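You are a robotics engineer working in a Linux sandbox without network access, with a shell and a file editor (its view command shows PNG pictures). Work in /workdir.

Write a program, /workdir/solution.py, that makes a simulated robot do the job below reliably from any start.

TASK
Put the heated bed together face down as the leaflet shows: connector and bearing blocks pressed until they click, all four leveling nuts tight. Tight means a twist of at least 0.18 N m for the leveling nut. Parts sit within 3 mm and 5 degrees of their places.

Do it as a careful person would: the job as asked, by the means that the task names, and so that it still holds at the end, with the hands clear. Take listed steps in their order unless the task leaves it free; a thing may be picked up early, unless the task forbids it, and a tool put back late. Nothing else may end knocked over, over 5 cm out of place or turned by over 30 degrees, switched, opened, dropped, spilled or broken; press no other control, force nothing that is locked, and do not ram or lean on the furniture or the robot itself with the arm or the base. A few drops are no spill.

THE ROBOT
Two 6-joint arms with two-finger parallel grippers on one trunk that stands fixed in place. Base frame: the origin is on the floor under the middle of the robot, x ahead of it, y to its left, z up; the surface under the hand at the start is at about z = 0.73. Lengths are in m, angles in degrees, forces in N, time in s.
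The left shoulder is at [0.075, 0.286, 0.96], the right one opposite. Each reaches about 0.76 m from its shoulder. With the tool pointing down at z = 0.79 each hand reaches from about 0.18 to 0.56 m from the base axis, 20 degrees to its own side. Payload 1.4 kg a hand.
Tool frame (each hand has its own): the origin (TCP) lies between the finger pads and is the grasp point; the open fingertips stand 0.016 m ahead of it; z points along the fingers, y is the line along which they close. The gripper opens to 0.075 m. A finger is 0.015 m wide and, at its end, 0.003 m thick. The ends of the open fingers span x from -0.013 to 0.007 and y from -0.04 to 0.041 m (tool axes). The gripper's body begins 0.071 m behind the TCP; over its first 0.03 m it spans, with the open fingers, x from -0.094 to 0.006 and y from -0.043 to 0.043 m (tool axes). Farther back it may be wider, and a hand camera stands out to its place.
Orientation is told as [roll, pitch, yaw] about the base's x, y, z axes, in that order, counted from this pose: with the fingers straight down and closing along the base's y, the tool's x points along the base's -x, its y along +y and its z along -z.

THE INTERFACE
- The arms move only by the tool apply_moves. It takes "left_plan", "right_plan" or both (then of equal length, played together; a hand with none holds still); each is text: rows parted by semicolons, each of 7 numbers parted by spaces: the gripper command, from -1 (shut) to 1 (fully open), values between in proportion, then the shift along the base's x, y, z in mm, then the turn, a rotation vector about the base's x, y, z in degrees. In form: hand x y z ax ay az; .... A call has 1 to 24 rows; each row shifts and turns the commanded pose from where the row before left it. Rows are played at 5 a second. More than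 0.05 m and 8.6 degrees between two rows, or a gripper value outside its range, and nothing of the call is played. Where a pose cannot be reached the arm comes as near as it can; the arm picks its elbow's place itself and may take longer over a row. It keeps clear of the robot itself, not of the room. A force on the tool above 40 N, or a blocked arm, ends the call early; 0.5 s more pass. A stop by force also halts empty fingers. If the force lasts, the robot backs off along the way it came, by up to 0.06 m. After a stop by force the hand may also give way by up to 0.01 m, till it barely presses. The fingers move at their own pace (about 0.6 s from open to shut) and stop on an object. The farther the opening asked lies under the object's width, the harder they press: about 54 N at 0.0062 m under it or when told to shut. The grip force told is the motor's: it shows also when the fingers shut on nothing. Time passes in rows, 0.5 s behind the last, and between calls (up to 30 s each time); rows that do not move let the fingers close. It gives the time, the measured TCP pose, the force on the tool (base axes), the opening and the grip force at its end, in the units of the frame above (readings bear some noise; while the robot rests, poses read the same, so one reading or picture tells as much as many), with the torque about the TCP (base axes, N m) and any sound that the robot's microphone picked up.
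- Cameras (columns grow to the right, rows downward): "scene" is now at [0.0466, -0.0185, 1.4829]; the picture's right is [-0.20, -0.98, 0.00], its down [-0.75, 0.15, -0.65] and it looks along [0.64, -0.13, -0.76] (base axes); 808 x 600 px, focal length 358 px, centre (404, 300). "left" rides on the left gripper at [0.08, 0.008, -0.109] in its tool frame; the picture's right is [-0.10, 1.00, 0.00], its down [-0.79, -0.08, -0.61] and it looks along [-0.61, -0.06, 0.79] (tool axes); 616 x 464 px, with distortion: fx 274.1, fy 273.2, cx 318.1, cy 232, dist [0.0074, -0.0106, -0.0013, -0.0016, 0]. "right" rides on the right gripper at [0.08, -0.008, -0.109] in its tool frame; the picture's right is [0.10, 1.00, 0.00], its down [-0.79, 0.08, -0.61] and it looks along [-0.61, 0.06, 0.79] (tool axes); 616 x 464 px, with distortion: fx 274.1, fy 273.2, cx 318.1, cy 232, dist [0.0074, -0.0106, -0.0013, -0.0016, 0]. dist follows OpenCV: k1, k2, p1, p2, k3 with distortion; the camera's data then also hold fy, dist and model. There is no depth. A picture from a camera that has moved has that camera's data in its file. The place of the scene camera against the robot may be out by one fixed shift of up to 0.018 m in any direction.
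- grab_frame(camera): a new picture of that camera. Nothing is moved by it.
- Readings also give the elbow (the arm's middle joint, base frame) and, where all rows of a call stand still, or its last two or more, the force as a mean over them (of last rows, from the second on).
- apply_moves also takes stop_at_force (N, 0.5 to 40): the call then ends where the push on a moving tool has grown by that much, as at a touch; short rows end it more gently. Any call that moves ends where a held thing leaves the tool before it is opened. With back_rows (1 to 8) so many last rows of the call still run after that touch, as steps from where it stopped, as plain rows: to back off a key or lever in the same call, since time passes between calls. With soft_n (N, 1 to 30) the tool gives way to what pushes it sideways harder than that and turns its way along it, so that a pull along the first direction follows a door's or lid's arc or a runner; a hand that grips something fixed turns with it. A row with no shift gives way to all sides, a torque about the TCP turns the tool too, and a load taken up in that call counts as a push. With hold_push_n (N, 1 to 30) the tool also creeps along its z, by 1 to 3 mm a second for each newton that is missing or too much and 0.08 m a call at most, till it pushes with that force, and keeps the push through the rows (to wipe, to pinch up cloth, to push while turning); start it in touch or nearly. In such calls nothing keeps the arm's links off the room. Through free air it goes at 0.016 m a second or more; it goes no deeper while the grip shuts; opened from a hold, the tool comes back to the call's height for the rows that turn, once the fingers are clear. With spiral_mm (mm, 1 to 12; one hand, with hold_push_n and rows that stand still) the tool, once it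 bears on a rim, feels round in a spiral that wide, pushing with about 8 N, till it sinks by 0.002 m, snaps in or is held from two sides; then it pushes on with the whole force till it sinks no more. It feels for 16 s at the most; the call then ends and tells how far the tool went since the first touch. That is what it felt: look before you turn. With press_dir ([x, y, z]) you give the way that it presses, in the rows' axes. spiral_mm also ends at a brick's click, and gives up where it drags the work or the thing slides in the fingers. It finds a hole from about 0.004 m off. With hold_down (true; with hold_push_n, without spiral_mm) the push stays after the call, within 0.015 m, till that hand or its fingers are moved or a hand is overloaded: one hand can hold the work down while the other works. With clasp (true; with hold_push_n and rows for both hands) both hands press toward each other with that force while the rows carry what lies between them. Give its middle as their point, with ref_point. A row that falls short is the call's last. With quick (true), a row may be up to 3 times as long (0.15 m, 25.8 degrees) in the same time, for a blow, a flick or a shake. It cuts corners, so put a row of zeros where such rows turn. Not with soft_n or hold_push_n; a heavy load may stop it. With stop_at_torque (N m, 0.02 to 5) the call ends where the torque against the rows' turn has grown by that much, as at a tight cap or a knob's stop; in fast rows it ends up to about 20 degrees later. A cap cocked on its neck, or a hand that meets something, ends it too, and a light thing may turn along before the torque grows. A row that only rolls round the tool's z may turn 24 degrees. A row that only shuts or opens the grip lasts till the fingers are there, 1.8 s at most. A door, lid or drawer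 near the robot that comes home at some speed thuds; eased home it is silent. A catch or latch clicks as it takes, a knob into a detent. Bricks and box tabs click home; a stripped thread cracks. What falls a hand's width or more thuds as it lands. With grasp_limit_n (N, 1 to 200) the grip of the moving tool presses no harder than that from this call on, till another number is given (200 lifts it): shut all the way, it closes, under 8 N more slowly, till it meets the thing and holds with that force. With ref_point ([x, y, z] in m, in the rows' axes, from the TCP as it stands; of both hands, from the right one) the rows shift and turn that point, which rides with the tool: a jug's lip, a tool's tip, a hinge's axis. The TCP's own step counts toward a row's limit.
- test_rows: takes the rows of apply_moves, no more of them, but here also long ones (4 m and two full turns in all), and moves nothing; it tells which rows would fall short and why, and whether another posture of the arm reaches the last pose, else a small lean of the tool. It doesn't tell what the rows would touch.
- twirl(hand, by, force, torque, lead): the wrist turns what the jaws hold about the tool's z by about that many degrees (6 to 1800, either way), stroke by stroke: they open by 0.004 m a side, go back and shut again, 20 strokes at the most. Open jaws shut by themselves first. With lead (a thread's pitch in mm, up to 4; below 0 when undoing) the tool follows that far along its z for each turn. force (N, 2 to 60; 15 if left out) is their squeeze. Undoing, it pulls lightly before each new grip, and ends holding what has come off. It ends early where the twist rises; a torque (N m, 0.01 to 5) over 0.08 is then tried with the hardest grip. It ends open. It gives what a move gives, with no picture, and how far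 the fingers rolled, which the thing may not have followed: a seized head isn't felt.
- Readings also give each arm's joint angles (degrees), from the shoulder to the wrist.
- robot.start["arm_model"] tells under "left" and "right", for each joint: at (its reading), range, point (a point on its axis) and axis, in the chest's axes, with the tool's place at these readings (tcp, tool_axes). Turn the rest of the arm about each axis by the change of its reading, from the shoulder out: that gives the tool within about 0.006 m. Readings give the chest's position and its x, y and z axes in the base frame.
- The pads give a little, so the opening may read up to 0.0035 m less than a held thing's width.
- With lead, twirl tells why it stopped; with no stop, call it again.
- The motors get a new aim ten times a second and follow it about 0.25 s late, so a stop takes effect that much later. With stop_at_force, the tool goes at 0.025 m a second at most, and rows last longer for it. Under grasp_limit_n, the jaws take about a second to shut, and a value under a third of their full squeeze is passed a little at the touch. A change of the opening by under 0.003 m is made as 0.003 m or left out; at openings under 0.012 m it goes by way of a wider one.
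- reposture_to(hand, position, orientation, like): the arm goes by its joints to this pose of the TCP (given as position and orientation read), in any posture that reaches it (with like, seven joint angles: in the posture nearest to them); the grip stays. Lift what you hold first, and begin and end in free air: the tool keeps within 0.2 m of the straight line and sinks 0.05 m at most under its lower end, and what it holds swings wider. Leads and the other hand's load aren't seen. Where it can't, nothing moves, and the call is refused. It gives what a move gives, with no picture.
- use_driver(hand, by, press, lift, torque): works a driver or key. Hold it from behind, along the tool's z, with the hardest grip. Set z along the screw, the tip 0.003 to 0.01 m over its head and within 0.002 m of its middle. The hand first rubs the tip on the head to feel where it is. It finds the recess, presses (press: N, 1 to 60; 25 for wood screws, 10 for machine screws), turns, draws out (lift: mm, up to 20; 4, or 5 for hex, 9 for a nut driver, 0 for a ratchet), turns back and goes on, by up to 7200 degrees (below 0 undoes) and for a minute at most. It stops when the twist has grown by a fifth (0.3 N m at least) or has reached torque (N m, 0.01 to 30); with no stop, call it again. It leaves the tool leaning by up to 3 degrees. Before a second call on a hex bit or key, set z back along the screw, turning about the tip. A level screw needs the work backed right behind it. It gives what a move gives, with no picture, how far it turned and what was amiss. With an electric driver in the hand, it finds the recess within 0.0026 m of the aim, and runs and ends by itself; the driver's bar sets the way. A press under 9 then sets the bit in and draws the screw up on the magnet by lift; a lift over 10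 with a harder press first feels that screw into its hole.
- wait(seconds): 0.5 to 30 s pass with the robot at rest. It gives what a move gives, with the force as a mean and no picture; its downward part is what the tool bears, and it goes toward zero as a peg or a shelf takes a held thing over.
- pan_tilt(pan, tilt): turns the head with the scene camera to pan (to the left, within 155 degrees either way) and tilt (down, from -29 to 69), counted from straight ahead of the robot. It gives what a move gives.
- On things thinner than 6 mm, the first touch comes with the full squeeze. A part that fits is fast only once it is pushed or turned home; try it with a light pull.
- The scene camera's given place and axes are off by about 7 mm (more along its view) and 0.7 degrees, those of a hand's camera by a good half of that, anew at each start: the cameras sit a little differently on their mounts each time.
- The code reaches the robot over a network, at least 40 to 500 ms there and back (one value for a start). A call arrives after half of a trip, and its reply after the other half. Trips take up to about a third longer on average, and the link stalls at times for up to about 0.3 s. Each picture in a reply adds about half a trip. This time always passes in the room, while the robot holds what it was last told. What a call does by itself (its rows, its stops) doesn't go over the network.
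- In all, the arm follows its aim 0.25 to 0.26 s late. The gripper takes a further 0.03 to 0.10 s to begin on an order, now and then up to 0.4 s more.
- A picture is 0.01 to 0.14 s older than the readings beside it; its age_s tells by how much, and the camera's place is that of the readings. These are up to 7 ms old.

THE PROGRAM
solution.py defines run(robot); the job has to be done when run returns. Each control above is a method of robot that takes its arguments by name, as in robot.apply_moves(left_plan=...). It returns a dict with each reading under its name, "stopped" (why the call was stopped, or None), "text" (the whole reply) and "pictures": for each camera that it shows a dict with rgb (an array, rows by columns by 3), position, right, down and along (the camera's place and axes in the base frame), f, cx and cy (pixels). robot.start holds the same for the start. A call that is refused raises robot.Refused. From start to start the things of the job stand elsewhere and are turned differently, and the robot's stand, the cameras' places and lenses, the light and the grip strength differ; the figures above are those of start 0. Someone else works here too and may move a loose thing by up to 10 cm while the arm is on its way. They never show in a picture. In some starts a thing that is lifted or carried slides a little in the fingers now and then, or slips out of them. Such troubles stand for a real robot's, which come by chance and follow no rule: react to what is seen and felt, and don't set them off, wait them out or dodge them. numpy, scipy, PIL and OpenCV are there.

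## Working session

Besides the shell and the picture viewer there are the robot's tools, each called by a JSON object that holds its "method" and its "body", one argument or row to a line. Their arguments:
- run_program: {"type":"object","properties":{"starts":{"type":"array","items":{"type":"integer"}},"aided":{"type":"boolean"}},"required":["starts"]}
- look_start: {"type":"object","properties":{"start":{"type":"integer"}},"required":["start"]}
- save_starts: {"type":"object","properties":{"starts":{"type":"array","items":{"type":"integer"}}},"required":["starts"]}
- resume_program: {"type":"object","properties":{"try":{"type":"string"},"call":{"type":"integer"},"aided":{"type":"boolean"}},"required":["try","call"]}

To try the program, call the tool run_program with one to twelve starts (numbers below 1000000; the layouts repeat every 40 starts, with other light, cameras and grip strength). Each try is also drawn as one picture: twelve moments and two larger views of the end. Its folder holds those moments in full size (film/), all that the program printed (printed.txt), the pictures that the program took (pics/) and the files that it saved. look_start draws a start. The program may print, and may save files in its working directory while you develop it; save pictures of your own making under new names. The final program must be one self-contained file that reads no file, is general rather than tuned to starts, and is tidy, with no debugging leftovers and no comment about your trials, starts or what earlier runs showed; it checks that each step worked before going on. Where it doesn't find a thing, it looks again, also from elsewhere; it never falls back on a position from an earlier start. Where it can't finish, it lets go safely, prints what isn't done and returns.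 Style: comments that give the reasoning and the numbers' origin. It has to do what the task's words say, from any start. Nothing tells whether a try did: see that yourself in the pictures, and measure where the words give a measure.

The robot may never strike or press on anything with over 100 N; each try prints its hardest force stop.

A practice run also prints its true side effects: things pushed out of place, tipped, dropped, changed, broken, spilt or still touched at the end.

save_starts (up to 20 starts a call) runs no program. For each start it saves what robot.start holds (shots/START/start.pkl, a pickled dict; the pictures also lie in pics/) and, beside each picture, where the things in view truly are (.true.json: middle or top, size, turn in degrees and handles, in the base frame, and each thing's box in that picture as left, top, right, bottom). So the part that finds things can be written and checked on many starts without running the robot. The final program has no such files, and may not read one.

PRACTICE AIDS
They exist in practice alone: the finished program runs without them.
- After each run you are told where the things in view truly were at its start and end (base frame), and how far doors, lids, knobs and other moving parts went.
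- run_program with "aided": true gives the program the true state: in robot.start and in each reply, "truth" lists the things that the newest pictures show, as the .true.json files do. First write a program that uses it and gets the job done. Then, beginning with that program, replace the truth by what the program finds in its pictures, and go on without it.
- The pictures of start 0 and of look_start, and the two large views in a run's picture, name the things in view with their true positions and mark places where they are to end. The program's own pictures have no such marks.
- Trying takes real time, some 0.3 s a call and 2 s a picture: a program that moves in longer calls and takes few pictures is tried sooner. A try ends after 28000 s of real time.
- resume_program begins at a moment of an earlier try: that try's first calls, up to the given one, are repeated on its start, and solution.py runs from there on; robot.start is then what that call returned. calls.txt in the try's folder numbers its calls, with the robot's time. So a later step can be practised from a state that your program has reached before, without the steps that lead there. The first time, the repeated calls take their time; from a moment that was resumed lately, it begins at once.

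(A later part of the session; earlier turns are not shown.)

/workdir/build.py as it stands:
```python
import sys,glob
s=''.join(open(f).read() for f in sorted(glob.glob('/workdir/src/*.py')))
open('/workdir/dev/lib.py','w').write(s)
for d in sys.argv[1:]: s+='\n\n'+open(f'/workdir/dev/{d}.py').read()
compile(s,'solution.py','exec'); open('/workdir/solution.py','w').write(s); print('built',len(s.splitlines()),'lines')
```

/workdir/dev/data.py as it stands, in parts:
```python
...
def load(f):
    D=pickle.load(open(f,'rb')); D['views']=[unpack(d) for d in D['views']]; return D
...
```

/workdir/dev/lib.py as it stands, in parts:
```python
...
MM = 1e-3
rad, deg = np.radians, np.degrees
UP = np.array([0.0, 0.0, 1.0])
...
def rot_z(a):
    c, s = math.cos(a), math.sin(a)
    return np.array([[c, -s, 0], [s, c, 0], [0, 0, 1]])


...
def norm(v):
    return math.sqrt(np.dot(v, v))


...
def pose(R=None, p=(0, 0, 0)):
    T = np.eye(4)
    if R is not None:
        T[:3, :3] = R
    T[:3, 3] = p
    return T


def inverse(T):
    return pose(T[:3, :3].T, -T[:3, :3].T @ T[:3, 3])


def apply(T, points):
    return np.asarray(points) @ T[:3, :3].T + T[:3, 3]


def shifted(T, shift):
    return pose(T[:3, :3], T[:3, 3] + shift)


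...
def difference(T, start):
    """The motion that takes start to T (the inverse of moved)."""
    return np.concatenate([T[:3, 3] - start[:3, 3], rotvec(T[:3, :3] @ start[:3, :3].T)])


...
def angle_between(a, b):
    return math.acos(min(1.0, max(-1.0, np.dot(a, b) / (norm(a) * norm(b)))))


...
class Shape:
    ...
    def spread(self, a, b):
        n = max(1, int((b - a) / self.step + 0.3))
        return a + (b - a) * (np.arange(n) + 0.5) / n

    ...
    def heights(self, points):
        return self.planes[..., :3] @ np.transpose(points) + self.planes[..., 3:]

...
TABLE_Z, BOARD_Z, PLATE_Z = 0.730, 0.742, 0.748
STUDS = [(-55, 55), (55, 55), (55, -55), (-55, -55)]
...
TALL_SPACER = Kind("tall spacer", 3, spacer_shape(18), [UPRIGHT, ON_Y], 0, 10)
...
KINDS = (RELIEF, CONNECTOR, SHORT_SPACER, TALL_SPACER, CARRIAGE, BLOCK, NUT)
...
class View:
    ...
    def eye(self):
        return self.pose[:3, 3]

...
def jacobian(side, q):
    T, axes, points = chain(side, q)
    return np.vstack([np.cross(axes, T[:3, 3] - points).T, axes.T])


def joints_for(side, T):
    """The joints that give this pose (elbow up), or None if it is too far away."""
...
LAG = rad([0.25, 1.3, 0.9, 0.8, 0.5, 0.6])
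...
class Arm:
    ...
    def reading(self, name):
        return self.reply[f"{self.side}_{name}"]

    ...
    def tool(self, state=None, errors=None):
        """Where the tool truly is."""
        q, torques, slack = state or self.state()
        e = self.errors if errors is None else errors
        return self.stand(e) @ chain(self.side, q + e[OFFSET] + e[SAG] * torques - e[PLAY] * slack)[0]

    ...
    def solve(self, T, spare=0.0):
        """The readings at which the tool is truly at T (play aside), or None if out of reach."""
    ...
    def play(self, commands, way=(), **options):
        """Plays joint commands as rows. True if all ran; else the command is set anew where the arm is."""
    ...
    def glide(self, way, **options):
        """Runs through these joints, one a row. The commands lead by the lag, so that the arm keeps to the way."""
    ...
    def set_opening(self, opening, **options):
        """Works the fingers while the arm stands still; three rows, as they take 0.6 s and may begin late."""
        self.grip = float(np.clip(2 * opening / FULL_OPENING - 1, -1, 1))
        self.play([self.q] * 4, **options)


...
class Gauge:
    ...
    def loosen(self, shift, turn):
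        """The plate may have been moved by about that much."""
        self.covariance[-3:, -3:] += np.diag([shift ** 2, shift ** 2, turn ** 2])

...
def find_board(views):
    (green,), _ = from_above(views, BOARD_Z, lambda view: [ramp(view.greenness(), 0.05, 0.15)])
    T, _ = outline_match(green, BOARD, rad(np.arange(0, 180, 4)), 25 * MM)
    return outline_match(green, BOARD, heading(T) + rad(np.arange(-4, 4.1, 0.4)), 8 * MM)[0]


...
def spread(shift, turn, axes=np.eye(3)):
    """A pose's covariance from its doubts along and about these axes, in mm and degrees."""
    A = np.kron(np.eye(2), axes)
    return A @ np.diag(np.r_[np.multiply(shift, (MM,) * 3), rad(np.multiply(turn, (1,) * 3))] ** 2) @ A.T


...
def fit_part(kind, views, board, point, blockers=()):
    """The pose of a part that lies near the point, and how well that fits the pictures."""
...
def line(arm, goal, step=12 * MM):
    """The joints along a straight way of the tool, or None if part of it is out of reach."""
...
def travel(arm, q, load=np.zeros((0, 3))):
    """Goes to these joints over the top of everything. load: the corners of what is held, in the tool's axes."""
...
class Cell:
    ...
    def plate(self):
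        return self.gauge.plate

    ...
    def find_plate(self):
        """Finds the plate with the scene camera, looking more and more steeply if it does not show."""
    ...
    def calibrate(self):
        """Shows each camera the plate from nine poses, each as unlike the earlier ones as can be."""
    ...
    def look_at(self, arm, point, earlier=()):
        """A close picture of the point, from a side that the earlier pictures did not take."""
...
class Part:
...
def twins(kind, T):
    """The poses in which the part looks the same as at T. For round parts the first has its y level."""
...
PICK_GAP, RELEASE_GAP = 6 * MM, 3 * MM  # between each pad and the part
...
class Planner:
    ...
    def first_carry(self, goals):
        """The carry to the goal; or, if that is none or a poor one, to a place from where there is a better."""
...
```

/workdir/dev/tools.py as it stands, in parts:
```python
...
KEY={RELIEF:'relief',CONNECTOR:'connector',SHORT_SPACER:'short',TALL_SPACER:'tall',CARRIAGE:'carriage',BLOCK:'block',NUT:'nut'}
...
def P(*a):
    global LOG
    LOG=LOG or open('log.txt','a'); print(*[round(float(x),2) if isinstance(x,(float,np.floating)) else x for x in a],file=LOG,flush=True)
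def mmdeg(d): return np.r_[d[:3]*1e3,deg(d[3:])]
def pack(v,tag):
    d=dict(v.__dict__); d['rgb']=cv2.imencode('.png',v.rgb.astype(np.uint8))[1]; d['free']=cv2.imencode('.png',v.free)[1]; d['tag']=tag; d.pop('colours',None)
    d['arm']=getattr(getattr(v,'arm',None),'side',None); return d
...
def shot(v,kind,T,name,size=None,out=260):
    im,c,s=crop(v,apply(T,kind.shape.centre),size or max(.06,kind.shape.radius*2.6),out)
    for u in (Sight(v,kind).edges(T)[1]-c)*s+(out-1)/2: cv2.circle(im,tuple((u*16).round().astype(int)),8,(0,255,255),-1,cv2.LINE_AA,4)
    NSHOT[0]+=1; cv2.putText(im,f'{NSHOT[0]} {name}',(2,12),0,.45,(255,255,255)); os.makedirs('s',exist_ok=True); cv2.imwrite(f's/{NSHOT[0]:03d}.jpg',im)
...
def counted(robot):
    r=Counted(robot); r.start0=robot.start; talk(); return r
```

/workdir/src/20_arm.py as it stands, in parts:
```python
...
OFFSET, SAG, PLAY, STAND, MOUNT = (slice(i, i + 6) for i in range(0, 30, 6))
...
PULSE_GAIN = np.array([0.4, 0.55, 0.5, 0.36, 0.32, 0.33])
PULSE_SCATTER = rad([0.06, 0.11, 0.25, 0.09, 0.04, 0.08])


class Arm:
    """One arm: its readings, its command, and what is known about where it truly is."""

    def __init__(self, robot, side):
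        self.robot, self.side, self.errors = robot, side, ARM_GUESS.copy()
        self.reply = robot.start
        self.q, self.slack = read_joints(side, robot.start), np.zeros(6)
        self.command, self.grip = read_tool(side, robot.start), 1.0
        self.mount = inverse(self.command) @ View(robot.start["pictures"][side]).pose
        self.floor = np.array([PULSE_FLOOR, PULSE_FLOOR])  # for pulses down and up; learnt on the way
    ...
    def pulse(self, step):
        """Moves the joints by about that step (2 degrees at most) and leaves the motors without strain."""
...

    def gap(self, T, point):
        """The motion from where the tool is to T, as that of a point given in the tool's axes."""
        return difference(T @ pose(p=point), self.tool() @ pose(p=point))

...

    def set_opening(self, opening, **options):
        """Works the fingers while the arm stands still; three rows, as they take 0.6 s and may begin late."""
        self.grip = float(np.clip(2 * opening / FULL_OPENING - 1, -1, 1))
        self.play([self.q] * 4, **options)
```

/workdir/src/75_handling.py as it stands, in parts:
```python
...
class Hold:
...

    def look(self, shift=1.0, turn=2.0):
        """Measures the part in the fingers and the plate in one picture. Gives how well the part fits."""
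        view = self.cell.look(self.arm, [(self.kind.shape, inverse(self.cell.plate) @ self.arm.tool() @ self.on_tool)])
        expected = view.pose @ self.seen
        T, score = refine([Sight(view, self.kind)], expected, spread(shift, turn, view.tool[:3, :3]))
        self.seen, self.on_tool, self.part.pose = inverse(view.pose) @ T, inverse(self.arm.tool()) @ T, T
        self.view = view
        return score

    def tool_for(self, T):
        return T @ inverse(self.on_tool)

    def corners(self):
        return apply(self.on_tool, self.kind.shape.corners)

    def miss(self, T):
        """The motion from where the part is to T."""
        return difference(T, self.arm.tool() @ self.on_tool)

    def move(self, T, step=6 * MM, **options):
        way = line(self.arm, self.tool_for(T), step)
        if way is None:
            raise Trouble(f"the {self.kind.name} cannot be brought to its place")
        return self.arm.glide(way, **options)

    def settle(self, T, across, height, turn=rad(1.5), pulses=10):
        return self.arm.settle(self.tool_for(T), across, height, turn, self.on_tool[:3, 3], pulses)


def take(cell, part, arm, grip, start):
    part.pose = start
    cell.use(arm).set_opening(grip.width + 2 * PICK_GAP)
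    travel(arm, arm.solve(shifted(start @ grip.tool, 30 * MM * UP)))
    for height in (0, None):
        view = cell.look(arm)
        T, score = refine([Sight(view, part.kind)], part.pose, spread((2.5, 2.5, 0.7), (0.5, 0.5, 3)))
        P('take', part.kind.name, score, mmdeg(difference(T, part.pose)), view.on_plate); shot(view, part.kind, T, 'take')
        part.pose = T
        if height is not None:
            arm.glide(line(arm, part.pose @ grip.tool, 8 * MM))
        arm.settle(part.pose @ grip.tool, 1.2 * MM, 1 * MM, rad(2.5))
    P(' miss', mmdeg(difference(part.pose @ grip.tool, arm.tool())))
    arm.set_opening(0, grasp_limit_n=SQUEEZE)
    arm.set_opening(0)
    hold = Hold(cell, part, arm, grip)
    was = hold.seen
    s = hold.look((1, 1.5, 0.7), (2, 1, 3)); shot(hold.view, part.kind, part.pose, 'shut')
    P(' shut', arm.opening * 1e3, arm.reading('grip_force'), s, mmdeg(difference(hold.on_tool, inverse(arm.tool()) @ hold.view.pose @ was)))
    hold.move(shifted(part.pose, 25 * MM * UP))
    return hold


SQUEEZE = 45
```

```bash
cd /workdir && sed -i 's/^SQUEEZE = 45/SQUEEZE = 22/' src/75_handling.py && python3 - <<'E'
p='/workdir/src/75_handling.py'; s=open(p).read()
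s=s.replace('''    def look(self, shift=1.0, turn=2.0):''','''    def look(self, shift=1.0, turn=2.0, reaches=(4, 3, 2, 1.5, 1.5)):''')
s=s.replace('''spread(shift, turn, view.tool[:3, :3]))''','''spread(shift, turn, view.tool[:3, :3]), None, reaches)''')
s=s.replace("hold.look((1, 1.5, 0.7), (2, 1, 3))","hold.look((1, 2.5, 0.7), (2, 1, 3), (8, 6, 4, 3, 2, 1.5))")
open(p,'w').write(s)
E
cat > dev/exp0.py <<'E'
def at(x,y,z): return pose(p=np.array([x,y,z])*MM)
def begin(robot,keys):
    robot=counted(robot); c=Cell(robot); c.find_plate(); tr=robot.grab_frame(camera='scene')['truth']; vs=c.calibrate(); c.board=find_board(vs)
    Pl=[t for t in tr if t['name']=='heated bed plate'][0]; W=c.plate@inverse(pose(rot_z(rad(Pl['yaw'])),(*Pl['centre'][:2],PLATE_Z)))
    for t in tr:
        for k in KINDS:
            if KEY[k] in t['name'] and 'size' in t:
                p=apply(W,t['centre']); c.loose.append(Part(k,pose(rot_z(rad(t['yaw'])),p-k.shape.centre*(rot_z(rad(t['yaw']))@np.ones(3)*0+(0,0,1))))); c.loose[-1].rough=p
    return robot,c
def locate(c,part):
    p=getattr(part,'rough',None); p=part.centre if p is None else p; part.rough=None
    arm=c.arms['left' if p[1]>0 else 'right']; E=[]
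    for i in range(2): E.append(c.look_at(arm,p,E))
    part.pose,s=fit_part(part.kind,E,c.board,p); P('located',part.kind.name,s); shot(E[0],part.kind,part.pose,'fit')
def fetch(c,part,seat):
    while True:
        locate(c,part); t=time.process_time()
        k,final=Planner(c,part).first_carry(twins(part.kind,c.plate@seat)); arm,grip,start,goal=k.arm,k.grip,k.start,k.goal
        P('=====',part.kind.name,final,time.process_time()-t,'s cost',k.cost,arm.side,'tilt',deg(angle_between((goal@grip.tool)[:3,2],-UP)),grip.tool[:3,3]*1e3,deg(arm.solve(goal@grip.tool)))
        seat2=inverse(c.plate)@goal; h=take(c,part,arm,grip,start)
        if final: return h,seat2
        travel(arm,arm.solve(h.tool_for(shifted(goal,25*MM*UP))),h.corners()); h.look(); h.move(shifted(goal,-1*MM*UP)); h.look(); P('set',mmdeg(h.miss(goal)))
        arm.set_opening(grip.width+2*PICK_GAP); arm.glide(line(arm,shifted(arm.tool(),35*MM*UP)))
E
cat > dev/expE.py <<'E'
def run(robot):
    robot,c=begin(robot,None); rng=np.random.default_rng(int(os.getcwd().split('start')[-1]))
    part=min((p for p in c.loose if p.kind is TALL_SPACER),key=lambda p:norm(p.rough-c.plate[:3,3]))
    stud=STUDS[int(os.getcwd().split('start')[-1])%3+1]
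    h,seat=fetch(c,part,at(*stud,0)); arm=h.arm; above=lambda z,o=(0,0):shifted(c.plate@seat,np.r_[o,z]*MM)
    # stiffness: press on the plate beside the stud
    o=(c.plate[:2,3]-above(0)[:2,3])/MM*.6
    travel(arm,arm.solve(h.tool_for(above(20,o))),h.corners()); h.move(above(0,o)); q0=arm.q; L=[]
    qd=arm.solve(h.tool_for(above(-18,o)))
    for i in range(26):
        d=rad(rng.uniform(-1,1,6)*(1.2,1.2,1.5,3,3,3))*(i>0); arm.play([qd+d]*3); L.append((qd+d,arm.q,arm.reading('force'),arm.reading('wrist_torque')))
    pickle.dump((arm.side,L),open('K.pkl','wb')); arm.play([q0]*2); h.move(above(50,o)); c.gauge.loosen(3*MM,rad(2)); h.look(1,3)
    travel(arm,arm.solve(h.tool_for(above(45))),h.corners()); h.look(); R=[]; bias=np.zeros(2)
    for i in range(40):
        a=rng.uniform(0,7); o=rng.uniform(.8,2.2)*np.array([np.cos(a),np.sin(a)])*(i>2); pre=rng.choice([1,3,6]); amp=rng.choice([1,2])
        h.move(above(48,o)); h.settle(above(46,o),1*MM,3*MM,pulses=2)
        way=line(arm,h.tool_for(above(31-pre,o)),4*MM); arm.glide(way); cmd=joints_for(arm.side,arm.command)
        h.look(.2,.5); m0=-mmdeg(h.miss(above(0))); F0=arm.reading('force'); rec=[m0[:3]]
        if m0[2]>29:
            for part_ in (.5,1):
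                rows=[cmd+np.r_[0,0,0,np.cos(t)*(LAG[3]+rad(amp*part_)),np.sin(t)*(LAG[4]+rad(amp*part_*.7)),0] for t in np.arange(12)*np.pi/3]
                arm.play(rows+[cmd]); c.gauge.loosen(.2*MM,rad(.1)); h.look(.2,.5); rec.append(-mmdeg(h.miss(above(0)))[:3])
                if rec[-1][2]<29: break
        arm.glide(line(arm,h.tool_for(shifted(part.pose,-4*MM*UP)),3*MM)) if norm(rec[-1][:2])<1.6 else None
        c.gauge.loosen(.2*MM,rad(.1)); s=h.look(.2,.5); m=-mmdeg(h.miss(above(0)))
        P(i,'pre',pre,'amp',amp,'aim',o,'F',F0,*rec,'end',m[:3],round(s,2),h.view.on_plate); R.append((pre,amp,rec,m))
        h.move(shifted(part.pose,(.04-m[2]*MM)*UP))
    pickle.dump(R,open('R.pkl','wb'))
E
python3 build.py tools exp0 expE
```

```text
built 1596 lines
```

{"method": "run_program", "body": {
  "starts": [39,28,8],
  "aided": true
}}

```text
start 39: the program ran to its end; ended at 489 s after 394 calls; force stops 0; side effects: hotbed spacer4 is still touched; picture: runs/016_start39/film.png
truly, at the start (base frame, m): heated bed plate middle [0.457, -0.009, 0.76], turned -89.0 degrees; strain relief middle [0.355, 0.16, 0.748], turned -6.0 degrees; tall bed spacer middle [0.403, 0.33, 0.751], turned 87.0 degrees; tall bed spacer middle [0.331, 0.04, 0.751], turned -177.0 degrees; short bed spacer middle [0.245, 0.18, 0.736], turned 87.0 degrees; tall bed spacer middle [0.412, 0.114, 0.751], turned -149.0 degrees; bed carriage middle [0.5, 0.207, 0.756], turned -89.0 degrees; heater connector middle [0.383, 0.242, 0.748], turned -154.0 degrees; linear bearing block middle [0.334, -0.076, 0.754], turned 92.0 degrees; linear bearing block middle [0.383, -0.302, 0.754], turned 15.0 degrees; leveling nut middle [0.402, -0.132, 0.748], turned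 158.0 degrees; leveling nut middle [0.31, -0.32, 0.748], turned 162.0 degrees; leveling nut middle [0.288, -0.143, 0.746], turned -150.0 degrees; leveling nut middle [0.539, -0.308, 0.748], turned -41.0 degrees; green work board middle [0.442, -0.009, 0.74], turned -89.0 degrees
truly, at the end (base frame, m): heated bed plate middle [0.458, -0.008, 0.76], turned -89.0 degrees; strain relief middle [0.355, 0.16, 0.748], turned -6.0 degrees; tall bed spacer middle [0.403, 0.33, 0.751], turned 87.0 degrees; tall bed spacer middle [0.331, 0.04, 0.751], turned -177.0 degrees; short bed spacer middle [0.245, 0.18, 0.736], turned 87.0 degrees; tall bed spacer middle [0.509, -0.064, 0.794], turned -165.0 degrees; bed carriage middle [0.5, 0.207, 0.756], turned -89.0 degrees; heater connector middle [0.383, 0.243, 0.748], turned -154.0 degrees; linear bearing block middle [0.334, -0.076, 0.754], turned 92.0 degrees; linear bearing block middle [0.383, -0.302, 0.754], turned 15.0 degrees; leveling nut middle [0.402, -0.132, 0.748], turned 158.0 degrees; leveling nut middle [0.31, -0.319, 0.748], turned 162.0 degrees; leveling nut middle [0.288, -0.143, 0.745], turned -151.0 degrees; leveling nut middle [0.539, -0.308, 0.748], turned -41.0 degrees; green work board middle [0.442, -0.009, 0.74], turned -89.0 degrees; heated bed leaflet middle [0.735, -0.084, 0.863], turned -90.0 degrees

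start 28: the program ran to its end; ended at 472 s after 389 calls; force stops 0; side effects: hotbed spacer2 is still touched; picture: runs/016_start28/film.png
truly, at the start (base frame, m): heated bed plate middle [0.455, 0.0, 0.76], turned -90.0 degrees; strain relief middle [0.394, 0.14, 0.748], turned 113.0 degrees; tall bed spacer middle [0.296, 0.284, 0.751], turned 153.0 degrees; tall bed spacer middle [0.451, 0.105, 0.751], turned -2.0 degrees; short bed spacer middle [0.206, 0.263, 0.736], turned 88.0 degrees; tall bed spacer middle [0.354, 0.254, 0.751], turned 108.0 degrees; bed carriage middle [0.502, 0.215, 0.756], turned -90.0 degrees; heater connector middle [0.368, 0.22, 0.748], turned 38.0 degrees; linear bearing block middle [0.538, -0.137, 0.754], turned -133.0 degrees; linear bearing block middle [0.346, -0.319, 0.754], turned 57.0 degrees; leveling nut middle [0.305, -0.002, 0.748], turned 50.0 degrees; leveling nut middle [0.5, -0.219, 0.748], turned 46.0 degrees; leveling nut middle [0.372, -0.167, 0.748], turned -50.0 degrees; leveling nut middle [0.531, -0.316, 0.748], turned 143.0 degrees; orange cloth middle [0.428, 0.516, 0.748], its own corners [[0.534, 0.539, 0.731], [0.427, 0.546, 0.731], [0.362, 0.446, 0.744], [0.47, 0.571, 0.732]], 25% lying open; green work board middle [0.44, 0.0, 0.74], turned -90.0 degrees
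truly, at the end (base frame, m): heated bed plate middle [0.456, -0.001, 0.76], turned -90.0 degrees; strain relief middle [0.394, 0.14, 0.748], turned 113.0 degrees; tall bed spacer middle [0.296, 0.284, 0.751], turned 153.0 degrees; tall bed spacer middle [0.395, -0.054, 0.796], turned -17.0 degrees; short bed spacer middle [0.206, 0.263, 0.736], turned 88.0 degrees; bed carriage middle [0.502, 0.215, 0.756], turned -90.0 degrees; heater connector middle [0.368, 0.22, 0.748], turned 38.0 degrees; linear bearing block middle [0.538, -0.137, 0.754], turned -133.0 degrees; linear bearing block middle [0.346, -0.319, 0.754], turned 57.0 degrees; leveling nut middle [0.305, -0.002, 0.748], turned 50.0 degrees; leveling nut middle [0.5, -0.219, 0.748], turned 46.0 degrees; leveling nut middle [0.372, -0.167, 0.748], turned -50.0 degrees; leveling nut middle [0.531, -0.316, 0.748], turned 143.0 degrees; green work board middle [0.44, 0.0, 0.74], turned -90.0 degrees; heated bed leaflet middle [0.727, -0.036, 0.863], turned -93.0 degrees

start 8: the program ran to its end; ended at 417 s after 351 calls; force stops 0; side effects: hotbed spacer4 is still touched; picture: runs/016_start8/film.png
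truly, at the start (base frame, m): heated bed plate middle [0.455, 0.05, 0.76], turned -90.0 degrees; strain relief middle [0.362, 0.24, 0.748], turned -4.0 degrees; tall bed spacer middle [0.256, 0.102, 0.739], turned -66.0 degrees; tall bed spacer middle [0.292, 0.153, 0.751], turned 81.0 degrees; short bed spacer middle [0.402, 0.436, 0.736], turned 50.0 degrees; tall bed spacer middle [0.33, 0.187, 0.751], turned -173.0 degrees; bed carriage middle [0.502, 0.265, 0.756], turned -90.0 degrees; heater connector middle [0.403, 0.301, 0.748], turned 112.0 degrees; linear bearing block middle [0.554, -0.057, 0.754], turned 113.0 degrees; linear bearing block middle [0.348, -0.206, 0.754], turned -113.0 degrees; leveling nut middle [0.504, -0.116, 0.748], turned 14.0 degrees; leveling nut middle [0.493, -0.264, 0.748], turned -154.0 degrees; leveling nut middle [0.291, -0.122, 0.748], turned -163.0 degrees; leveling nut middle [0.583, -0.259, 0.748], turned 112.0 degrees; green work board middle [0.44, 0.05, 0.74], turned -90.0 degrees; orange cloth middle [0.428, 0.566, 0.748], its own corners [[0.534, 0.589, 0.731], [0.427, 0.596, 0.731], [0.362, 0.496, 0.744], [0.47, 0.621, 0.732]], 25% lying open
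truly, at the end (base frame, m): heated bed plate middle [0.456, 0.049, 0.76], turned -90.0 degrees; strain relief middle [0.362, 0.24, 0.748], turned -4.0 degrees; tall bed spacer middle [0.256, 0.102, 0.739], turned -66.0 degrees; tall bed spacer middle [0.292, 0.153, 0.751], turned 81.0 degrees; tall bed spacer middle [0.391, 0.109, 0.799], turned 169.0 degrees; bed carriage middle [0.502, 0.265, 0.756], turned -90.0 degrees; heater connector middle [0.403, 0.301, 0.748], turned 112.0 degrees; linear bearing block middle [0.554, -0.057, 0.754], turned 113.0 degrees; linear bearing block middle [0.348, -0.206, 0.754], turned -113.0 degrees; leveling nut middle [0.504, -0.116, 0.748], turned 14.0 degrees; leveling nut middle [0.493, -0.264, 0.748], turned -154.0 degrees; leveling nut middle [0.291, -0.122, 0.748], turned -163.0 degrees; leveling nut middle [0.583, -0.259, 0.748], turned 112.0 degrees; green work board middle [0.44, 0.05, 0.74], turned -90.0 degrees; heated bed leaflet middle [0.747, 0.05, 0.863], turned -93.0 degrees
```

```bash
cd /workdir; cat > tmp/k1.py <<'E'
import sys,pickle; sys.path.insert(0,'dev')
from lib import *
np.set_printoptions(precision=1,suppress=True,linewidth=200)
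for s in (39,28,8):
    side,L=pickle.load(open(f'runs/016_start{s}/K.pkl','rb'))
    G=np.array([c-q for c,q,f,t in L]); Tq=np.array([-jacobian(side,q).T@np.r_[f,t] for c,q,f,t in L])
    print(s,side,'K',[round(np.polyfit(Tq[:,j],G[:,j],1)[0]**-1,1) for j in range(6)],[round(np.polyfit(G[:,j],Tq[:,j],1)[0],1) for j in range(6)],'gap',deg(G.mean(0)),'tau',Tq.mean(0).round(2).tolist(),np.mean([l[2] for l in L],0))
    R=pickle.load(open(f'runs/016_start{s}/R.pkl','rb'))
    print(' | '.join(f"{pre}/{amp} "+'>'.join(f'{r[0]:.1f},{r[1]:.1f},{r[2]:.0f}' for r in rec)+f' ={m[2]:.0f}' for pre,amp,rec,m in R))
E
python3 tmp/k1.py; grep "=====\|shut" runs/016_start*/log.txt
```

```text
39 right K [np.float64(98.6), np.float64(235.8), np.float64(86.9), np.float64(43.3), np.float64(15.9), np.float64(6.8)] [np.float64(47.5), np.float64(44.2), np.float64(57.8), np.float64(7.2), np.float64(6.5), np.float64(4.2)] gap [ 0.1  1.8  0.  -0.4  0.3 -0.1] tau [0.16, 1.87, 0.5, -0.29, 0.09, -0.01] [-1.7 -1.4  4.9]
6/1 -1.4,-0.9,29 =29 | 6/1 -2.8,-1.0,28 =28 | 1/1 -2.4,0.3,29>-2.5,0.4,28 =28 | 3/2 -1.3,0.4,28 =28 | 1/1 -1.6,1.6,29 =29 | 6/2 -2.9,0.1,28 =28 | 3/2 -2.4,0.0,28 =28 | 6/1 -3.3,-1.2,28 =28 | 1/2 -2.4,-0.2,29 =29 | 1/1 -2.3,-0.5,29>-0.7,2.5,29>-0.5,1.9,28 =28 | 6/1 -3.0,-1.9,28 =28 | 1/2 -2.3,-0.5,28 =28 | 3/2 -2.5,-1.4,28 =28 | 6/2 0.3,-2.3,28 =28 | 1/1 -2.3,-2.7,28 =28 | 3/1 0.2,-2.0,28 =28 | 3/1 -1.8,-1.2,28 =28 | 3/1 0.4,0.2,28 =28 | 1/2 0.8,0.7,29 =26 | 3/2 -0.4,-1.6,28 =28 | 3/2 -2.4,-2.5,28 =28 | 1/2 -0.4,1.0,29>3.2,-0.7,29 =29 | 1/1 -2.3,-0.5,29 =29 | 1/2 1.2,-0.2,29 =27 | 6/2 -0.9,0.3,29 =28 | 1/2 -2.2,-1.4,29 =29 | 3/1 -2.9,-0.9,29 =29 | 3/2 0.3,0.7,28 =24 | 1/1 0.5,0.5,29>4.2,0.2,29>4.3,0.2,29 =29 | 3/2 0.4,-1.5,29 =28 | 1/2 0.3,0.3,29>3.4,0.6,29 =29 | 1/1 -0.5,-1.3,29>0.3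,0.7,28 =25 | 3/1 -2.2,-2.4,29 =29 | 3/1 -1.8,1.5,29 =29 | 3/2 -2.8,0.4,29 =29 | 1/2 0.5,0.6,29>1.4,1.2,28 =28 | 3/1 0.8,1.4,28 =28 | 3/2 -1.8,2.1,29 =29 | 3/2 0.5,-1.3,29 =28 | 3/1 -2.2,0.2,29 =29
28 left K [np.float64(140.7), np.float64(353.4), np.float64(87.5), np.float64(64.6), np.float64(12.7), np.float64(6.0)] [np.float64(37.9), np.float64(29.1), np.float64(62.4), np.float64(4.8), np.float64(6.9), np.float64(4.3)] gap [ 0.   1.9  0.9 -0.4 -0.2  0. ] tau [-0.06, 2.83, 1.28, -0.05, -0.04, 0.01] [-0.9  0.9  6.5]
3/1 -2.8,-1.3,29 =29 | 6/2 -0.0,3.1,28 =28 | 3/2 -1.1,0.7,28 =28 | 3/2 -1.4,-0.5,28 =28 | 1/2 1.2,1.5,30>-1.1,-0.5,28 =28 | 6/1 -2.2,1.7,28 =28 | 3/2 0.4,1.3,29>3.3,-0.2,28 =28 | 3/2 -2.4,1.8,28 =28 | 1/2 0.4,2.0,32>0.8,-2.9,29>-0.8,-3.4,29 =29 | 6/1 -1.5,1.3,28 =28 | 3/1 -0.9,2.0,28 =28 | 1/2 0.3,0.5,33>3.9,-1.1,32>2.5,-1.7,32 =32 | 3/2 -0.1,2.5,28 =28 | 1/1 -1.0,-1.5,31>2.4,-1.0,29 =28 | 3/2 -0.0,2.2,29>-1.1,-0.3,28 =28 | 3/2 1.0,-0.0,29 =27 | 3/2 -0.3,1.1,29 =28 | 6/2 -0.8,1.8,28 =28 | 6/1 0.6,1.9,28 =28 | 1/1 -0.6,2.9,29 =29 | 3/2 -1.1,2.3,28 =28 | 6/2 -3.4,2.4,28 =28 | 3/2 -1.2,2.2,28 =28 | 1/1 -1.7,1.8,30>1.0,1.9,28 =28 | 1/1 -1.5,1.4,29 =29 | 6/2 -0.7,0.7,28 =28 | 6/1 -0.6,2.0,28 =28 | 1/2 -1.9,1.7,29>0.8,1.4,28 =28 | 1/2 0.0,2.3,30>1.1,-1.7,28 =28 | 3/1 1.1,1.3,28 =28 | 3/1 1.0,1.5,28 =28 | 6/2 -1.1,4.1,28 =28 | 6/1 -1.0,2.5,28 =28 | 6/2 -0.7,2.3,28 =28 | 1/2 -0.7,1.3,29 =28 | 6/1 -2.5,1.2,28 =28 | 3/2 -2.5,2.6,28 =28 | 3/2 0.4,2.2,28 =28 | 6/1 -1.9,1.1,28 =28 | 6/1 -3.0,-1.2,28 =28
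8 left K [np.float64(86.5), np.float64(193.4), np.float64(82.2), np.float64(26.1), np.float64(9.5), np.float64(6.3)] [np.float64(45.3), np.float64(63.6), np.float64(65.5), np.float64(7.3), np.float64(6.3), np.float64(3.9)] gap [-0.1  1.6  0.6 -1.1  0.1 -0.1] tau [0.03, 2.04, 0.81, -0.24, 0.03, -0.01] [-1.   0.5  5.4]
1/1 0.5,1.9,30>0.6,-1.4,27 =26 | 6/1 -3.6,1.0,27 =27 | 1/1 -1.1,0.7,28 =27 | 1/2 -0.3,0.2,28 =26 | 1/1 -2.3,1.1,28 =28 | 6/1 -1.1,0.5,27 =27 | 6/2 -1.3,0.7,27 =27 | 6/1 -1.3,1.4,27 =27 | 3/1 -1.2,-0.6,27 =27 | 6/2 -4.1,1.1,27 =27 | 1/2 -2.7,0.1,28 =28 | 3/1 -2.4,-0.4,27 =27 | 3/1 0.1,1.1,27 =27 | 3/1 -0.3,2.7,27 =27 | 6/2 -1.5,1.7,27 =27 | 3/1 -3.1,1.1,27 =27 | 1/1 -0.4,1.3,28 =27 | 6/2 -1.4,0.1,27 =27 | 3/1 -4.1,1.1,27 =27 | 1/1 -1.4,1.2,29 =29 | 3/1 -3.8,-0.6,27 =27 | 3/2 -2.5,0.3,27 =27 | 1/1 -1.7,-0.1,29>0.8,-0.9,27 =23 | 3/2 -3.7,1.8,27 =28 | 6/2 -2.9,1.4,27 =27 | 1/2 -1.9,0.2,29 =29 | 1/1 -4.5,1.9,28 =28 | 6/2 -2.1,3.0,27 =27 | 1/2 -3.3,1.0,28 =28 | 6/1 -1.3,2.0,27 =27 | 3/2 -3.2,2.9,27 =27 | 6/1 -1.4,1.8,27 =27 | 3/2 -0.3,1.3,27 =27 | 1/2 -2.9,1.7,29>1.3,2.6,27 =27 | 6/2 -0.6,3.1,27 =27 | 6/1 -0.8,0.8,27 =27 | 1/2 -0.4,1.8,29 =29 | 6/1 -3.9,2.7,27 =27 | 6/1 -4.7,-0.6,27 =27 | 1/1 -4.5,0.9,28 =28
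runs/016_start28/log.txt:===== tall spacer True 4.01 s cost 1.0 left tilt 18.0 [-3.4   0.   22.46] [-46.72  53.18  74.84  34.91   1.94   0.52]
runs/016_start28/log.txt: shut 13.9 19.8 0.58 [ 0.04 -0.22 -0.23 -1.67  1.46  0.93]
runs/016_start39/log.txt:===== tall spacer True 2.16 s cost 1.23 right tilt 24.0 [-4.47  0.   22.05] [27.95 53.8  75.14 29.28 -0.16  6.69]
runs/016_start39/log.txt: shut 13.9 18.3 0.67 [-1.34 -0.82  0.06  0.83  0.6  -0.91]
runs/016_start8/log.txt:===== tall spacer True 3.91 s cost 1.57 left tilt 12.0 [-2.7   0.   24.72] [-28.31  38.45 101.76  29.28  -3.05  -0.1 ]
runs/016_start8/log.txt: shut 14.0 17.4 0.58 [-0.26 -0.58  0.36 -0.61  0.8   0.15]
```

```bash
cd /workdir
python3 - <<'E'
p='/workdir/src/20_arm.py'; s=open(p).read()
a=s.index("    def gap(self, T, point):"); b=s.index("    def set_opening")
s=s[:a]+'''    def levers(self, point):
        """How each joint moves a point given in the tool's axes."""
        J = jacobian(self.side, self.q)
        J[:3] += np.cross(J[3:].T, self.tool()[:3, :3] @ point).T
        return J

    def gap(self, T, point):
        """The motion from where the tool is to T, as that of a point given in the tool's axes."""
        return difference(T @ pose(p=point), self.tool() @ pose(p=point))

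    def aim(self, T, point, within, heights, pulses=8):
        """Pulses the tool to a place between these heights over T, from which the shoulder alone brings it to T.
        A single joint's way is the only one that friction cannot bend. within: the allowed miss across, in
        lean and in turn. True if that was reached."""
        scale = np.array(within)[[0, 0, 0, 1, 1, 2]]
        for left in range(pulses, -1, -1):
            J, gap = self.levers(point), self.gap(T, point)
            lowered = (np.eye(6) - np.outer(J[:, 1], np.eye(6)[2]) / J[2, 1]) / scale[:, None]
            miss, step = lowered @ gap, np.zeros(6)
            if max(norm(miss[:2]), norm(miss[3:5]), abs(miss[5])) > 1:
                step = quietest_step(lowered @ J, miss)
                step += np.maximum(self.errors[PLAY], 0) * (np.sign(step) - self.slack) * (step != 0)
            height = J[2] @ step - gap[2]
            if not heights[0] < height < heights[1]:
                step[1] = (np.mean(heights) - height) / J[2, 1]
            if not step.any():
                return True
            if not left or not self.pulse(step * min(1.0, rad(2) / np.abs(step).max())):
                return False

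    def lower(self, depth, point):
        """Lets the shoulder alone take the point down by that much, or press with 0.4 N for each mm left."""
        command = self.q + np.eye(6)[1] * (LAG[1] - depth / self.levers(point)[2, 1])
        self.play([command + np.eye(6)[1] * max(0, self.q[1] + 2 * LAG[1] - command[1]), command, command])
        return command

'''+s[b:]
s=s.replace('''class Arm:
''','''def quietest_step(J, miss):
    """The step against this miss by those joints that promise the least error: each one that is moved adds its
    scatter, and a small lean of the tool is a good price for a quiet wrist joint doing a big one's work."""
    levers, best = (J * J).sum(0), (np.inf, None)
    for used in (list(c) for n in range(1, 6) for c in itertools.combinations((0, 2, 3, 4, 5), n)):
        step = np.zeros(6)
        step[used] = np.linalg.solve(J[:, used].T @ J[:, used] + np.diag(0.02 * levers[used]), J[:, used].T @ miss)
        error = ((miss - J @ step) ** 2).sum() + (levers * (PULSE_SCATTER ** 2 + 0.04 * step ** 2))[used].sum()
        best = min(best, (error, step), key=lambda b: b[0])
    return best[1]


class Arm:
''')
s=s.replace("PULSE_SCATTER = rad([0.06, 0.11, 0.25, 0.09, 0.04, 0.08])","PULSE_SCATTER = rad([0.1, 0.11, 0.25, 0.09, 0.04, 0.08])")
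open(p,'w').write(s)
p='/workdir/src/75_handling.py'; s=open(p).read()
a=s.index("    def settle("); b=s.index("def take(")
s=s[:a]+'''    def aim(self, T, within, heights=(1.5 * MM, 6 * MM), pulses=8):
        return self.arm.aim(self.tool_for(T), self.on_tool[:3, 3], within, heights, pulses)

    def landing(self, T):
        """By how much the part will miss T when the shoulder lowers it."""
        J, gap = self.arm.levers(self.on_tool[:3, 3]), self.miss(T)
        return J[:, 1] * gap[2] / J[2, 1] - gap


'''+s[b:]
s=s.replace("arm.settle(part.pose @ grip.tool, 1.2 * MM, 1 * MM, rad(2.5))","arm.aim(part.pose @ grip.tool, np.zeros(3), (1.2 * MM, rad(2.5), rad(2.5)), (-1 * MM, 1.2 * MM))")
open(p,'w').write(s)
E
cat > dev/expE.py <<'E'
def run(robot):
    robot,c=begin(robot,None); st=int(os.getcwd().split('start')[-1]); rng=np.random.default_rng(st)
    part=min((p for p in c.loose if p.kind is TALL_SPACER),key=lambda p:norm(p.rough-c.plate[:3,3]))
    h,seat=fetch(c,part,at(*STUDS[st%3+1],0)); arm=h.arm; above=lambda z,o=(0,0):shifted(c.plate@seat,np.r_[o,z]*MM)
    travel(arm,arm.solve(h.tool_for(above(42))),h.corners()); h.look(); R=[]; V=[]
    for i in range(40):
        a=rng.uniform(0,7); o=rng.uniform(0,2.4)*np.array([np.cos(a),np.sin(a)]); pre=rng.choice([7,11]); amp=rng.choice([1,2.5]); n=robot.calls
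        tol=(.4*MM,rad(2),rad(20))
        h.aim(above(31,o),tol); l0=h.landing(above(31)); s=h.look(.2,.5); l1=h.landing(above(31)); V.append(pack(h.view,i)); n=robot.calls-n-1
        z=lambda:-h.miss(above(0))[2]/MM
        z0=z(); cmd=arm.lower((z0-31+pre)*MM,h.on_tool[:3,3]); rec=[-h.miss(above(0))[:3]/MM]; F=arm.reading('force')
        for share in (.5,1):
            if rec[-1][2]<26: break
            rows=[cmd+np.r_[0,0,0,np.cos(t)*(LAG[3]+rad(amp*share)),np.sin(t)*(LAG[4]+rad(amp*share*.7)),0] for t in np.arange(12)*np.pi/3]
            arm.play(rows+[cmd]); rec.append(-h.miss(above(0))[:3]/MM)
        P(i,'pre',pre,'amp',amp,'pulses',n,'land',l0[:2]*1e3,l1[:2]*1e3,z0,'F',F,*rec,round(s,2),h.view.on_plate); R.append((pre,amp,n,l0,l1,rec))
        h.move(shifted(arm.tool()@h.on_tool,(38-z())*MM*UP),4*MM); c.gauge.loosen(.4*MM,rad(.2)); h.look(.3,1)
    pickle.dump(R,open('R.pkl','wb')); pickle.dump(V,open('V.pkl','wb'))
E
python3 build.py tools exp0 expE
```

```text
built 1609 lines
```

{"method": "run_program", "body": {
  "starts": [39,28,8],
  "aided": true
}}

```text
start 39: the program crashed; ended at 608 s after 420 calls; force stops 0; side effects: hotbed spacer4 is still touched; picture: runs/017_start39/film.png
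truly, at the start (base frame, m): heated bed plate middle [0.457, -0.009, 0.76], turned -89.0 degrees; strain relief middle [0.355, 0.16, 0.748], turned -6.0 degrees; tall bed spacer middle [0.403, 0.33, 0.751], turned 87.0 degrees; tall bed spacer middle [0.331, 0.04, 0.751], turned -177.0 degrees; short bed spacer middle [0.245, 0.18, 0.736], turned 87.0 degrees; tall bed spacer middle [0.412, 0.114, 0.751], turned -149.0 degrees; bed carriage middle [0.5, 0.207, 0.756], turned -89.0 degrees; heater connector middle [0.383, 0.242, 0.748], turned -154.0 degrees; linear bearing block middle [0.334, -0.076, 0.754], turned 92.0 degrees; linear bearing block middle [0.383, -0.302, 0.754], turned 15.0 degrees; leveling nut middle [0.402, -0.132, 0.748], turned 158.0 degrees; leveling nut middle [0.31, -0.32, 0.748], turned 162.0 degrees; leveling nut middle [0.288, -0.143, 0.746], turned -150.0 degrees; leveling nut middle [0.539, -0.308, 0.748], turned -41.0 degrees; green work board middle [0.442, -0.009, 0.74], turned -89.0 degrees
truly, at the end (base frame, m): heated bed plate middle [0.457, -0.009, 0.76], turned -89.0 degrees; strain relief middle [0.355, 0.16, 0.748], turned -6.0 degrees; tall bed spacer middle [0.403, 0.33, 0.751], turned 87.0 degrees; tall bed spacer middle [0.331, 0.04, 0.751], turned -177.0 degrees; short bed spacer middle [0.245, 0.18, 0.736], turned 87.0 degrees; tall bed spacer middle [0.51, -0.065, 0.789], turned -177.0 degrees; bed carriage middle [0.5, 0.207, 0.756], turned -89.0 degrees; heater connector middle [0.383, 0.243, 0.748], turned -154.0 degrees; linear bearing block middle [0.334, -0.076, 0.754], turned 92.0 degrees; leveling nut middle [0.402, -0.132, 0.748], turned 158.0 degrees; leveling nut middle [0.31, -0.319, 0.748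], turned 162.0 degrees; leveling nut middle [0.288, -0.143, 0.745], turned -150.0 degrees; green work board middle [0.442, -0.009, 0.74], turned -89.0 degrees; heated bed leaflet middle [0.735, -0.084, 0.863], turned -90.0 degrees; orange cloth middle [0.428, 0.516, 0.748], its own corners [[0.534, 0.539, 0.731], [0.427, 0.546, 0.731], [0.362, 0.446, 0.744], [0.47, 0.571, 0.732]], 25% lying open; red parts tray middle [0.48, 0.74, 0.873], turned -90.0 degrees
Traceback (most recent call last):
  File "solution.py", line 1608, in run
    h.move(shifted(arm.tool()@h.on_tool,(38-z())*MM*UP),4*MM); c.gauge.loosen(.4*MM,rad(.2)); h.look(.3,1)
    ~~~~~~^^^^^^^^^^^^^^^^^^^^^^^^^^^^^^^^^^^^^^^^^^^^^^^^^^^
  File "solution.py", line 1468, in move
    raise Trouble(f"the {self.kind.name} cannot be brought to its place")
<run_path>.Trouble: the tall spacer cannot be brought to its place

start 28: the program crashed; ended at 283 s after 201 calls; force stops 0; side effects: hotbed spacer2 is still touched; picture: runs/017_start28/film.png
truly, at the start (base frame, m): heated bed plate middle [0.455, 0.0, 0.76], turned -90.0 degrees; strain relief middle [0.394, 0.14, 0.748], turned 113.0 degrees; tall bed spacer middle [0.296, 0.284, 0.751], turned 153.0 degrees; tall bed spacer middle [0.451, 0.105, 0.751], turned -2.0 degrees; short bed spacer middle [0.206, 0.263, 0.736], turned 88.0 degrees; tall bed spacer middle [0.354, 0.254, 0.751], turned 108.0 degrees; bed carriage middle [0.502, 0.215, 0.756], turned -90.0 degrees; heater connector middle [0.368, 0.22, 0.748], turned 38.0 degrees; linear bearing block middle [0.538, -0.137, 0.754], turned -133.0 degrees; linear bearing block middle [0.346, -0.319, 0.754], turned 57.0 degrees; leveling nut middle [0.305, -0.002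, 0.748], turned 50.0 degrees; leveling nut middle [0.5, -0.219, 0.748], turned 46.0 degrees; leveling nut middle [0.372, -0.167, 0.748], turned -50.0 degrees; leveling nut middle [0.531, -0.316, 0.748], turned 143.0 degrees; orange cloth middle [0.428, 0.516, 0.748], its own corners [[0.534, 0.539, 0.731], [0.427, 0.546, 0.731], [0.362, 0.446, 0.744], [0.47, 0.571, 0.732]], 25% lying open; green work board middle [0.44, 0.0, 0.74], turned -90.0 degrees
truly, at the end (base frame, m): heated bed plate middle [0.454, 0.001, 0.76], turned -91.0 degrees; tall bed spacer middle [0.407, -0.058, 0.786], turned -18.0 degrees; short bed spacer middle [0.206, 0.263, 0.736], turned 88.0 degrees; bed carriage middle [0.502, 0.215, 0.756], turned -90.0 degrees; linear bearing block middle [0.538, -0.137, 0.754], turned -133.0 degrees; linear bearing block middle [0.346, -0.319, 0.754], turned 57.0 degrees; leveling nut middle [0.305, -0.002, 0.748], turned 50.0 degrees; leveling nut middle [0.5, -0.219, 0.748], turned 46.0 degrees; leveling nut middle [0.372, -0.167, 0.748], turned -50.0 degrees; leveling nut middle [0.531, -0.316, 0.748], turned 143.0 degrees; green work board middle [0.44, 0.0, 0.74], turned -90.0 degrees; heated bed leaflet middle [0.727, -0.036, 0.863], turned -93.0 degrees
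Traceback (most recent call last):
  File "solution.py", line 1608, in run
    h.move(shifted(arm.tool()@h.on_tool,(38-z())*MM*UP),4*MM); c.gauge.loosen(.4*MM,rad(.2)); h.look(.3,1)
    ~~~~~~^^^^^^^^^^^^^^^^^^^^^^^^^^^^^^^^^^^^^^^^^^^^^^^^^^^
  File "solution.py", line 1468, in move
    raise Trouble(f"the {self.kind.name} cannot be brought to its place")
<run_path>.Trouble: the tall spacer cannot be brought to its place

start 8: the program ran to its end; ended at 722 s after 563 calls; force stops 1, the hardest at 40 N; side effects: hotbed spacer4 is still touched; picture: runs/017_start8/film.png
truly, at the start (base frame, m): heated bed plate middle [0.455, 0.05, 0.76], turned -90.0 degrees; strain relief middle [0.362, 0.24, 0.748], turned -4.0 degrees; tall bed spacer middle [0.256, 0.102, 0.739], turned -66.0 degrees; tall bed spacer middle [0.292, 0.153, 0.751], turned 81.0 degrees; short bed spacer middle [0.402, 0.436, 0.736], turned 50.0 degrees; tall bed spacer middle [0.33, 0.187, 0.751], turned -173.0 degrees; bed carriage middle [0.502, 0.265, 0.756], turned -90.0 degrees; heater connector middle [0.403, 0.301, 0.748], turned 112.0 degrees; linear bearing block middle [0.554, -0.057, 0.754], turned 113.0 degrees; linear bearing block middle [0.348, -0.206, 0.754], turned -113.0 degrees; leveling nut middle [0.504, -0.116, 0.748], turned 14.0 degrees; leveling nut middle [0.493, -0.264, 0.748], turned -154.0 degrees; leveling nut middle [0.291, -0.122, 0.748], turned -163.0 degrees; leveling nut middle [0.583, -0.259, 0.748], turned 112.0 degrees; green work board middle [0.44, 0.05, 0.74], turned -90.0 degrees; orange cloth middle [0.428, 0.566, 0.748], its own corners [[0.534, 0.589, 0.731], [0.427, 0.596, 0.731], [0.362, 0.496, 0.744], [0.47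, 0.621, 0.732]], 25% lying open
truly, at the end (base frame, m): heated bed plate middle [0.455, 0.05, 0.76], turned -90.0 degrees; strain relief middle [0.362, 0.24, 0.748], turned -4.0 degrees; tall bed spacer middle [0.256, 0.102, 0.739], turned -66.0 degrees; tall bed spacer middle [0.292, 0.153, 0.751], turned 81.0 degrees; tall bed spacer middle [0.393, 0.106, 0.797], turned -161.0 degrees; bed carriage middle [0.502, 0.265, 0.756], turned -90.0 degrees; heater connector middle [0.403, 0.301, 0.748], turned 112.0 degrees; linear bearing block middle [0.554, -0.057, 0.754], turned 113.0 degrees; linear bearing block middle [0.348, -0.206, 0.754], turned -113.0 degrees; leveling nut middle [0.504, -0.116, 0.748], turned 14.0 degrees; leveling nut middle [0.493, -0.264, 0.748], turned -154.0 degrees; leveling nut middle [0.291, -0.122, 0.748], turned -163.0 degrees; leveling nut middle [0.583, -0.259, 0.748], turned 112.0 degrees; green work board middle [0.44, 0.05, 0.74], turned -90.0 degrees; heated bed leaflet middle [0.747, 0.05, 0.863], turned -93.0 degrees
```

```bash
cd /workdir; cat > tmp/k2.py <<'E'
import re,sys,numpy as np
for s in sys.argv[1:]:
    print(s); o=[]
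    for l in open(f'runs/{s}/log.txt'):
        if ' pre ' in l:
            g=[np.array(x.split(),float) for x in re.findall(r'\[([^\]]*)\]',l)]; w=l.split()
            o.append(f"{w[2]}/{w[4]} n{w[6]} d{np.hypot(*(g[1]-g[0])):.1f} ({g[1][0]:.1f},{g[1][1]:.1f}) "+'>'.join(f'{r[0]:.1f},{r[1]:.1f},{r[2]:.0f}' for r in g[3:])+f' {w[-2]} {w[-1]}')
        elif 'TEXT' in l or 'shut' in l: o.append(l[:150].strip())
    print('\n'.join(o))
E
python3 tmp/k2.py 017_start39 017_start28 017_start8
```

```text
017_start39Traceback (most recent call last):
  File "/workdir/tmp/k2.py", line 6, in <module>
    g=[np.array(x.split(),float) for x in re.findall(r'\[([^\]]*)\]',l)]; w=l.split()
       ~~~~~~~~^^^^^^^^^^^^^^^^^
ValueError: could not convert string to float: '-2.3,'
```

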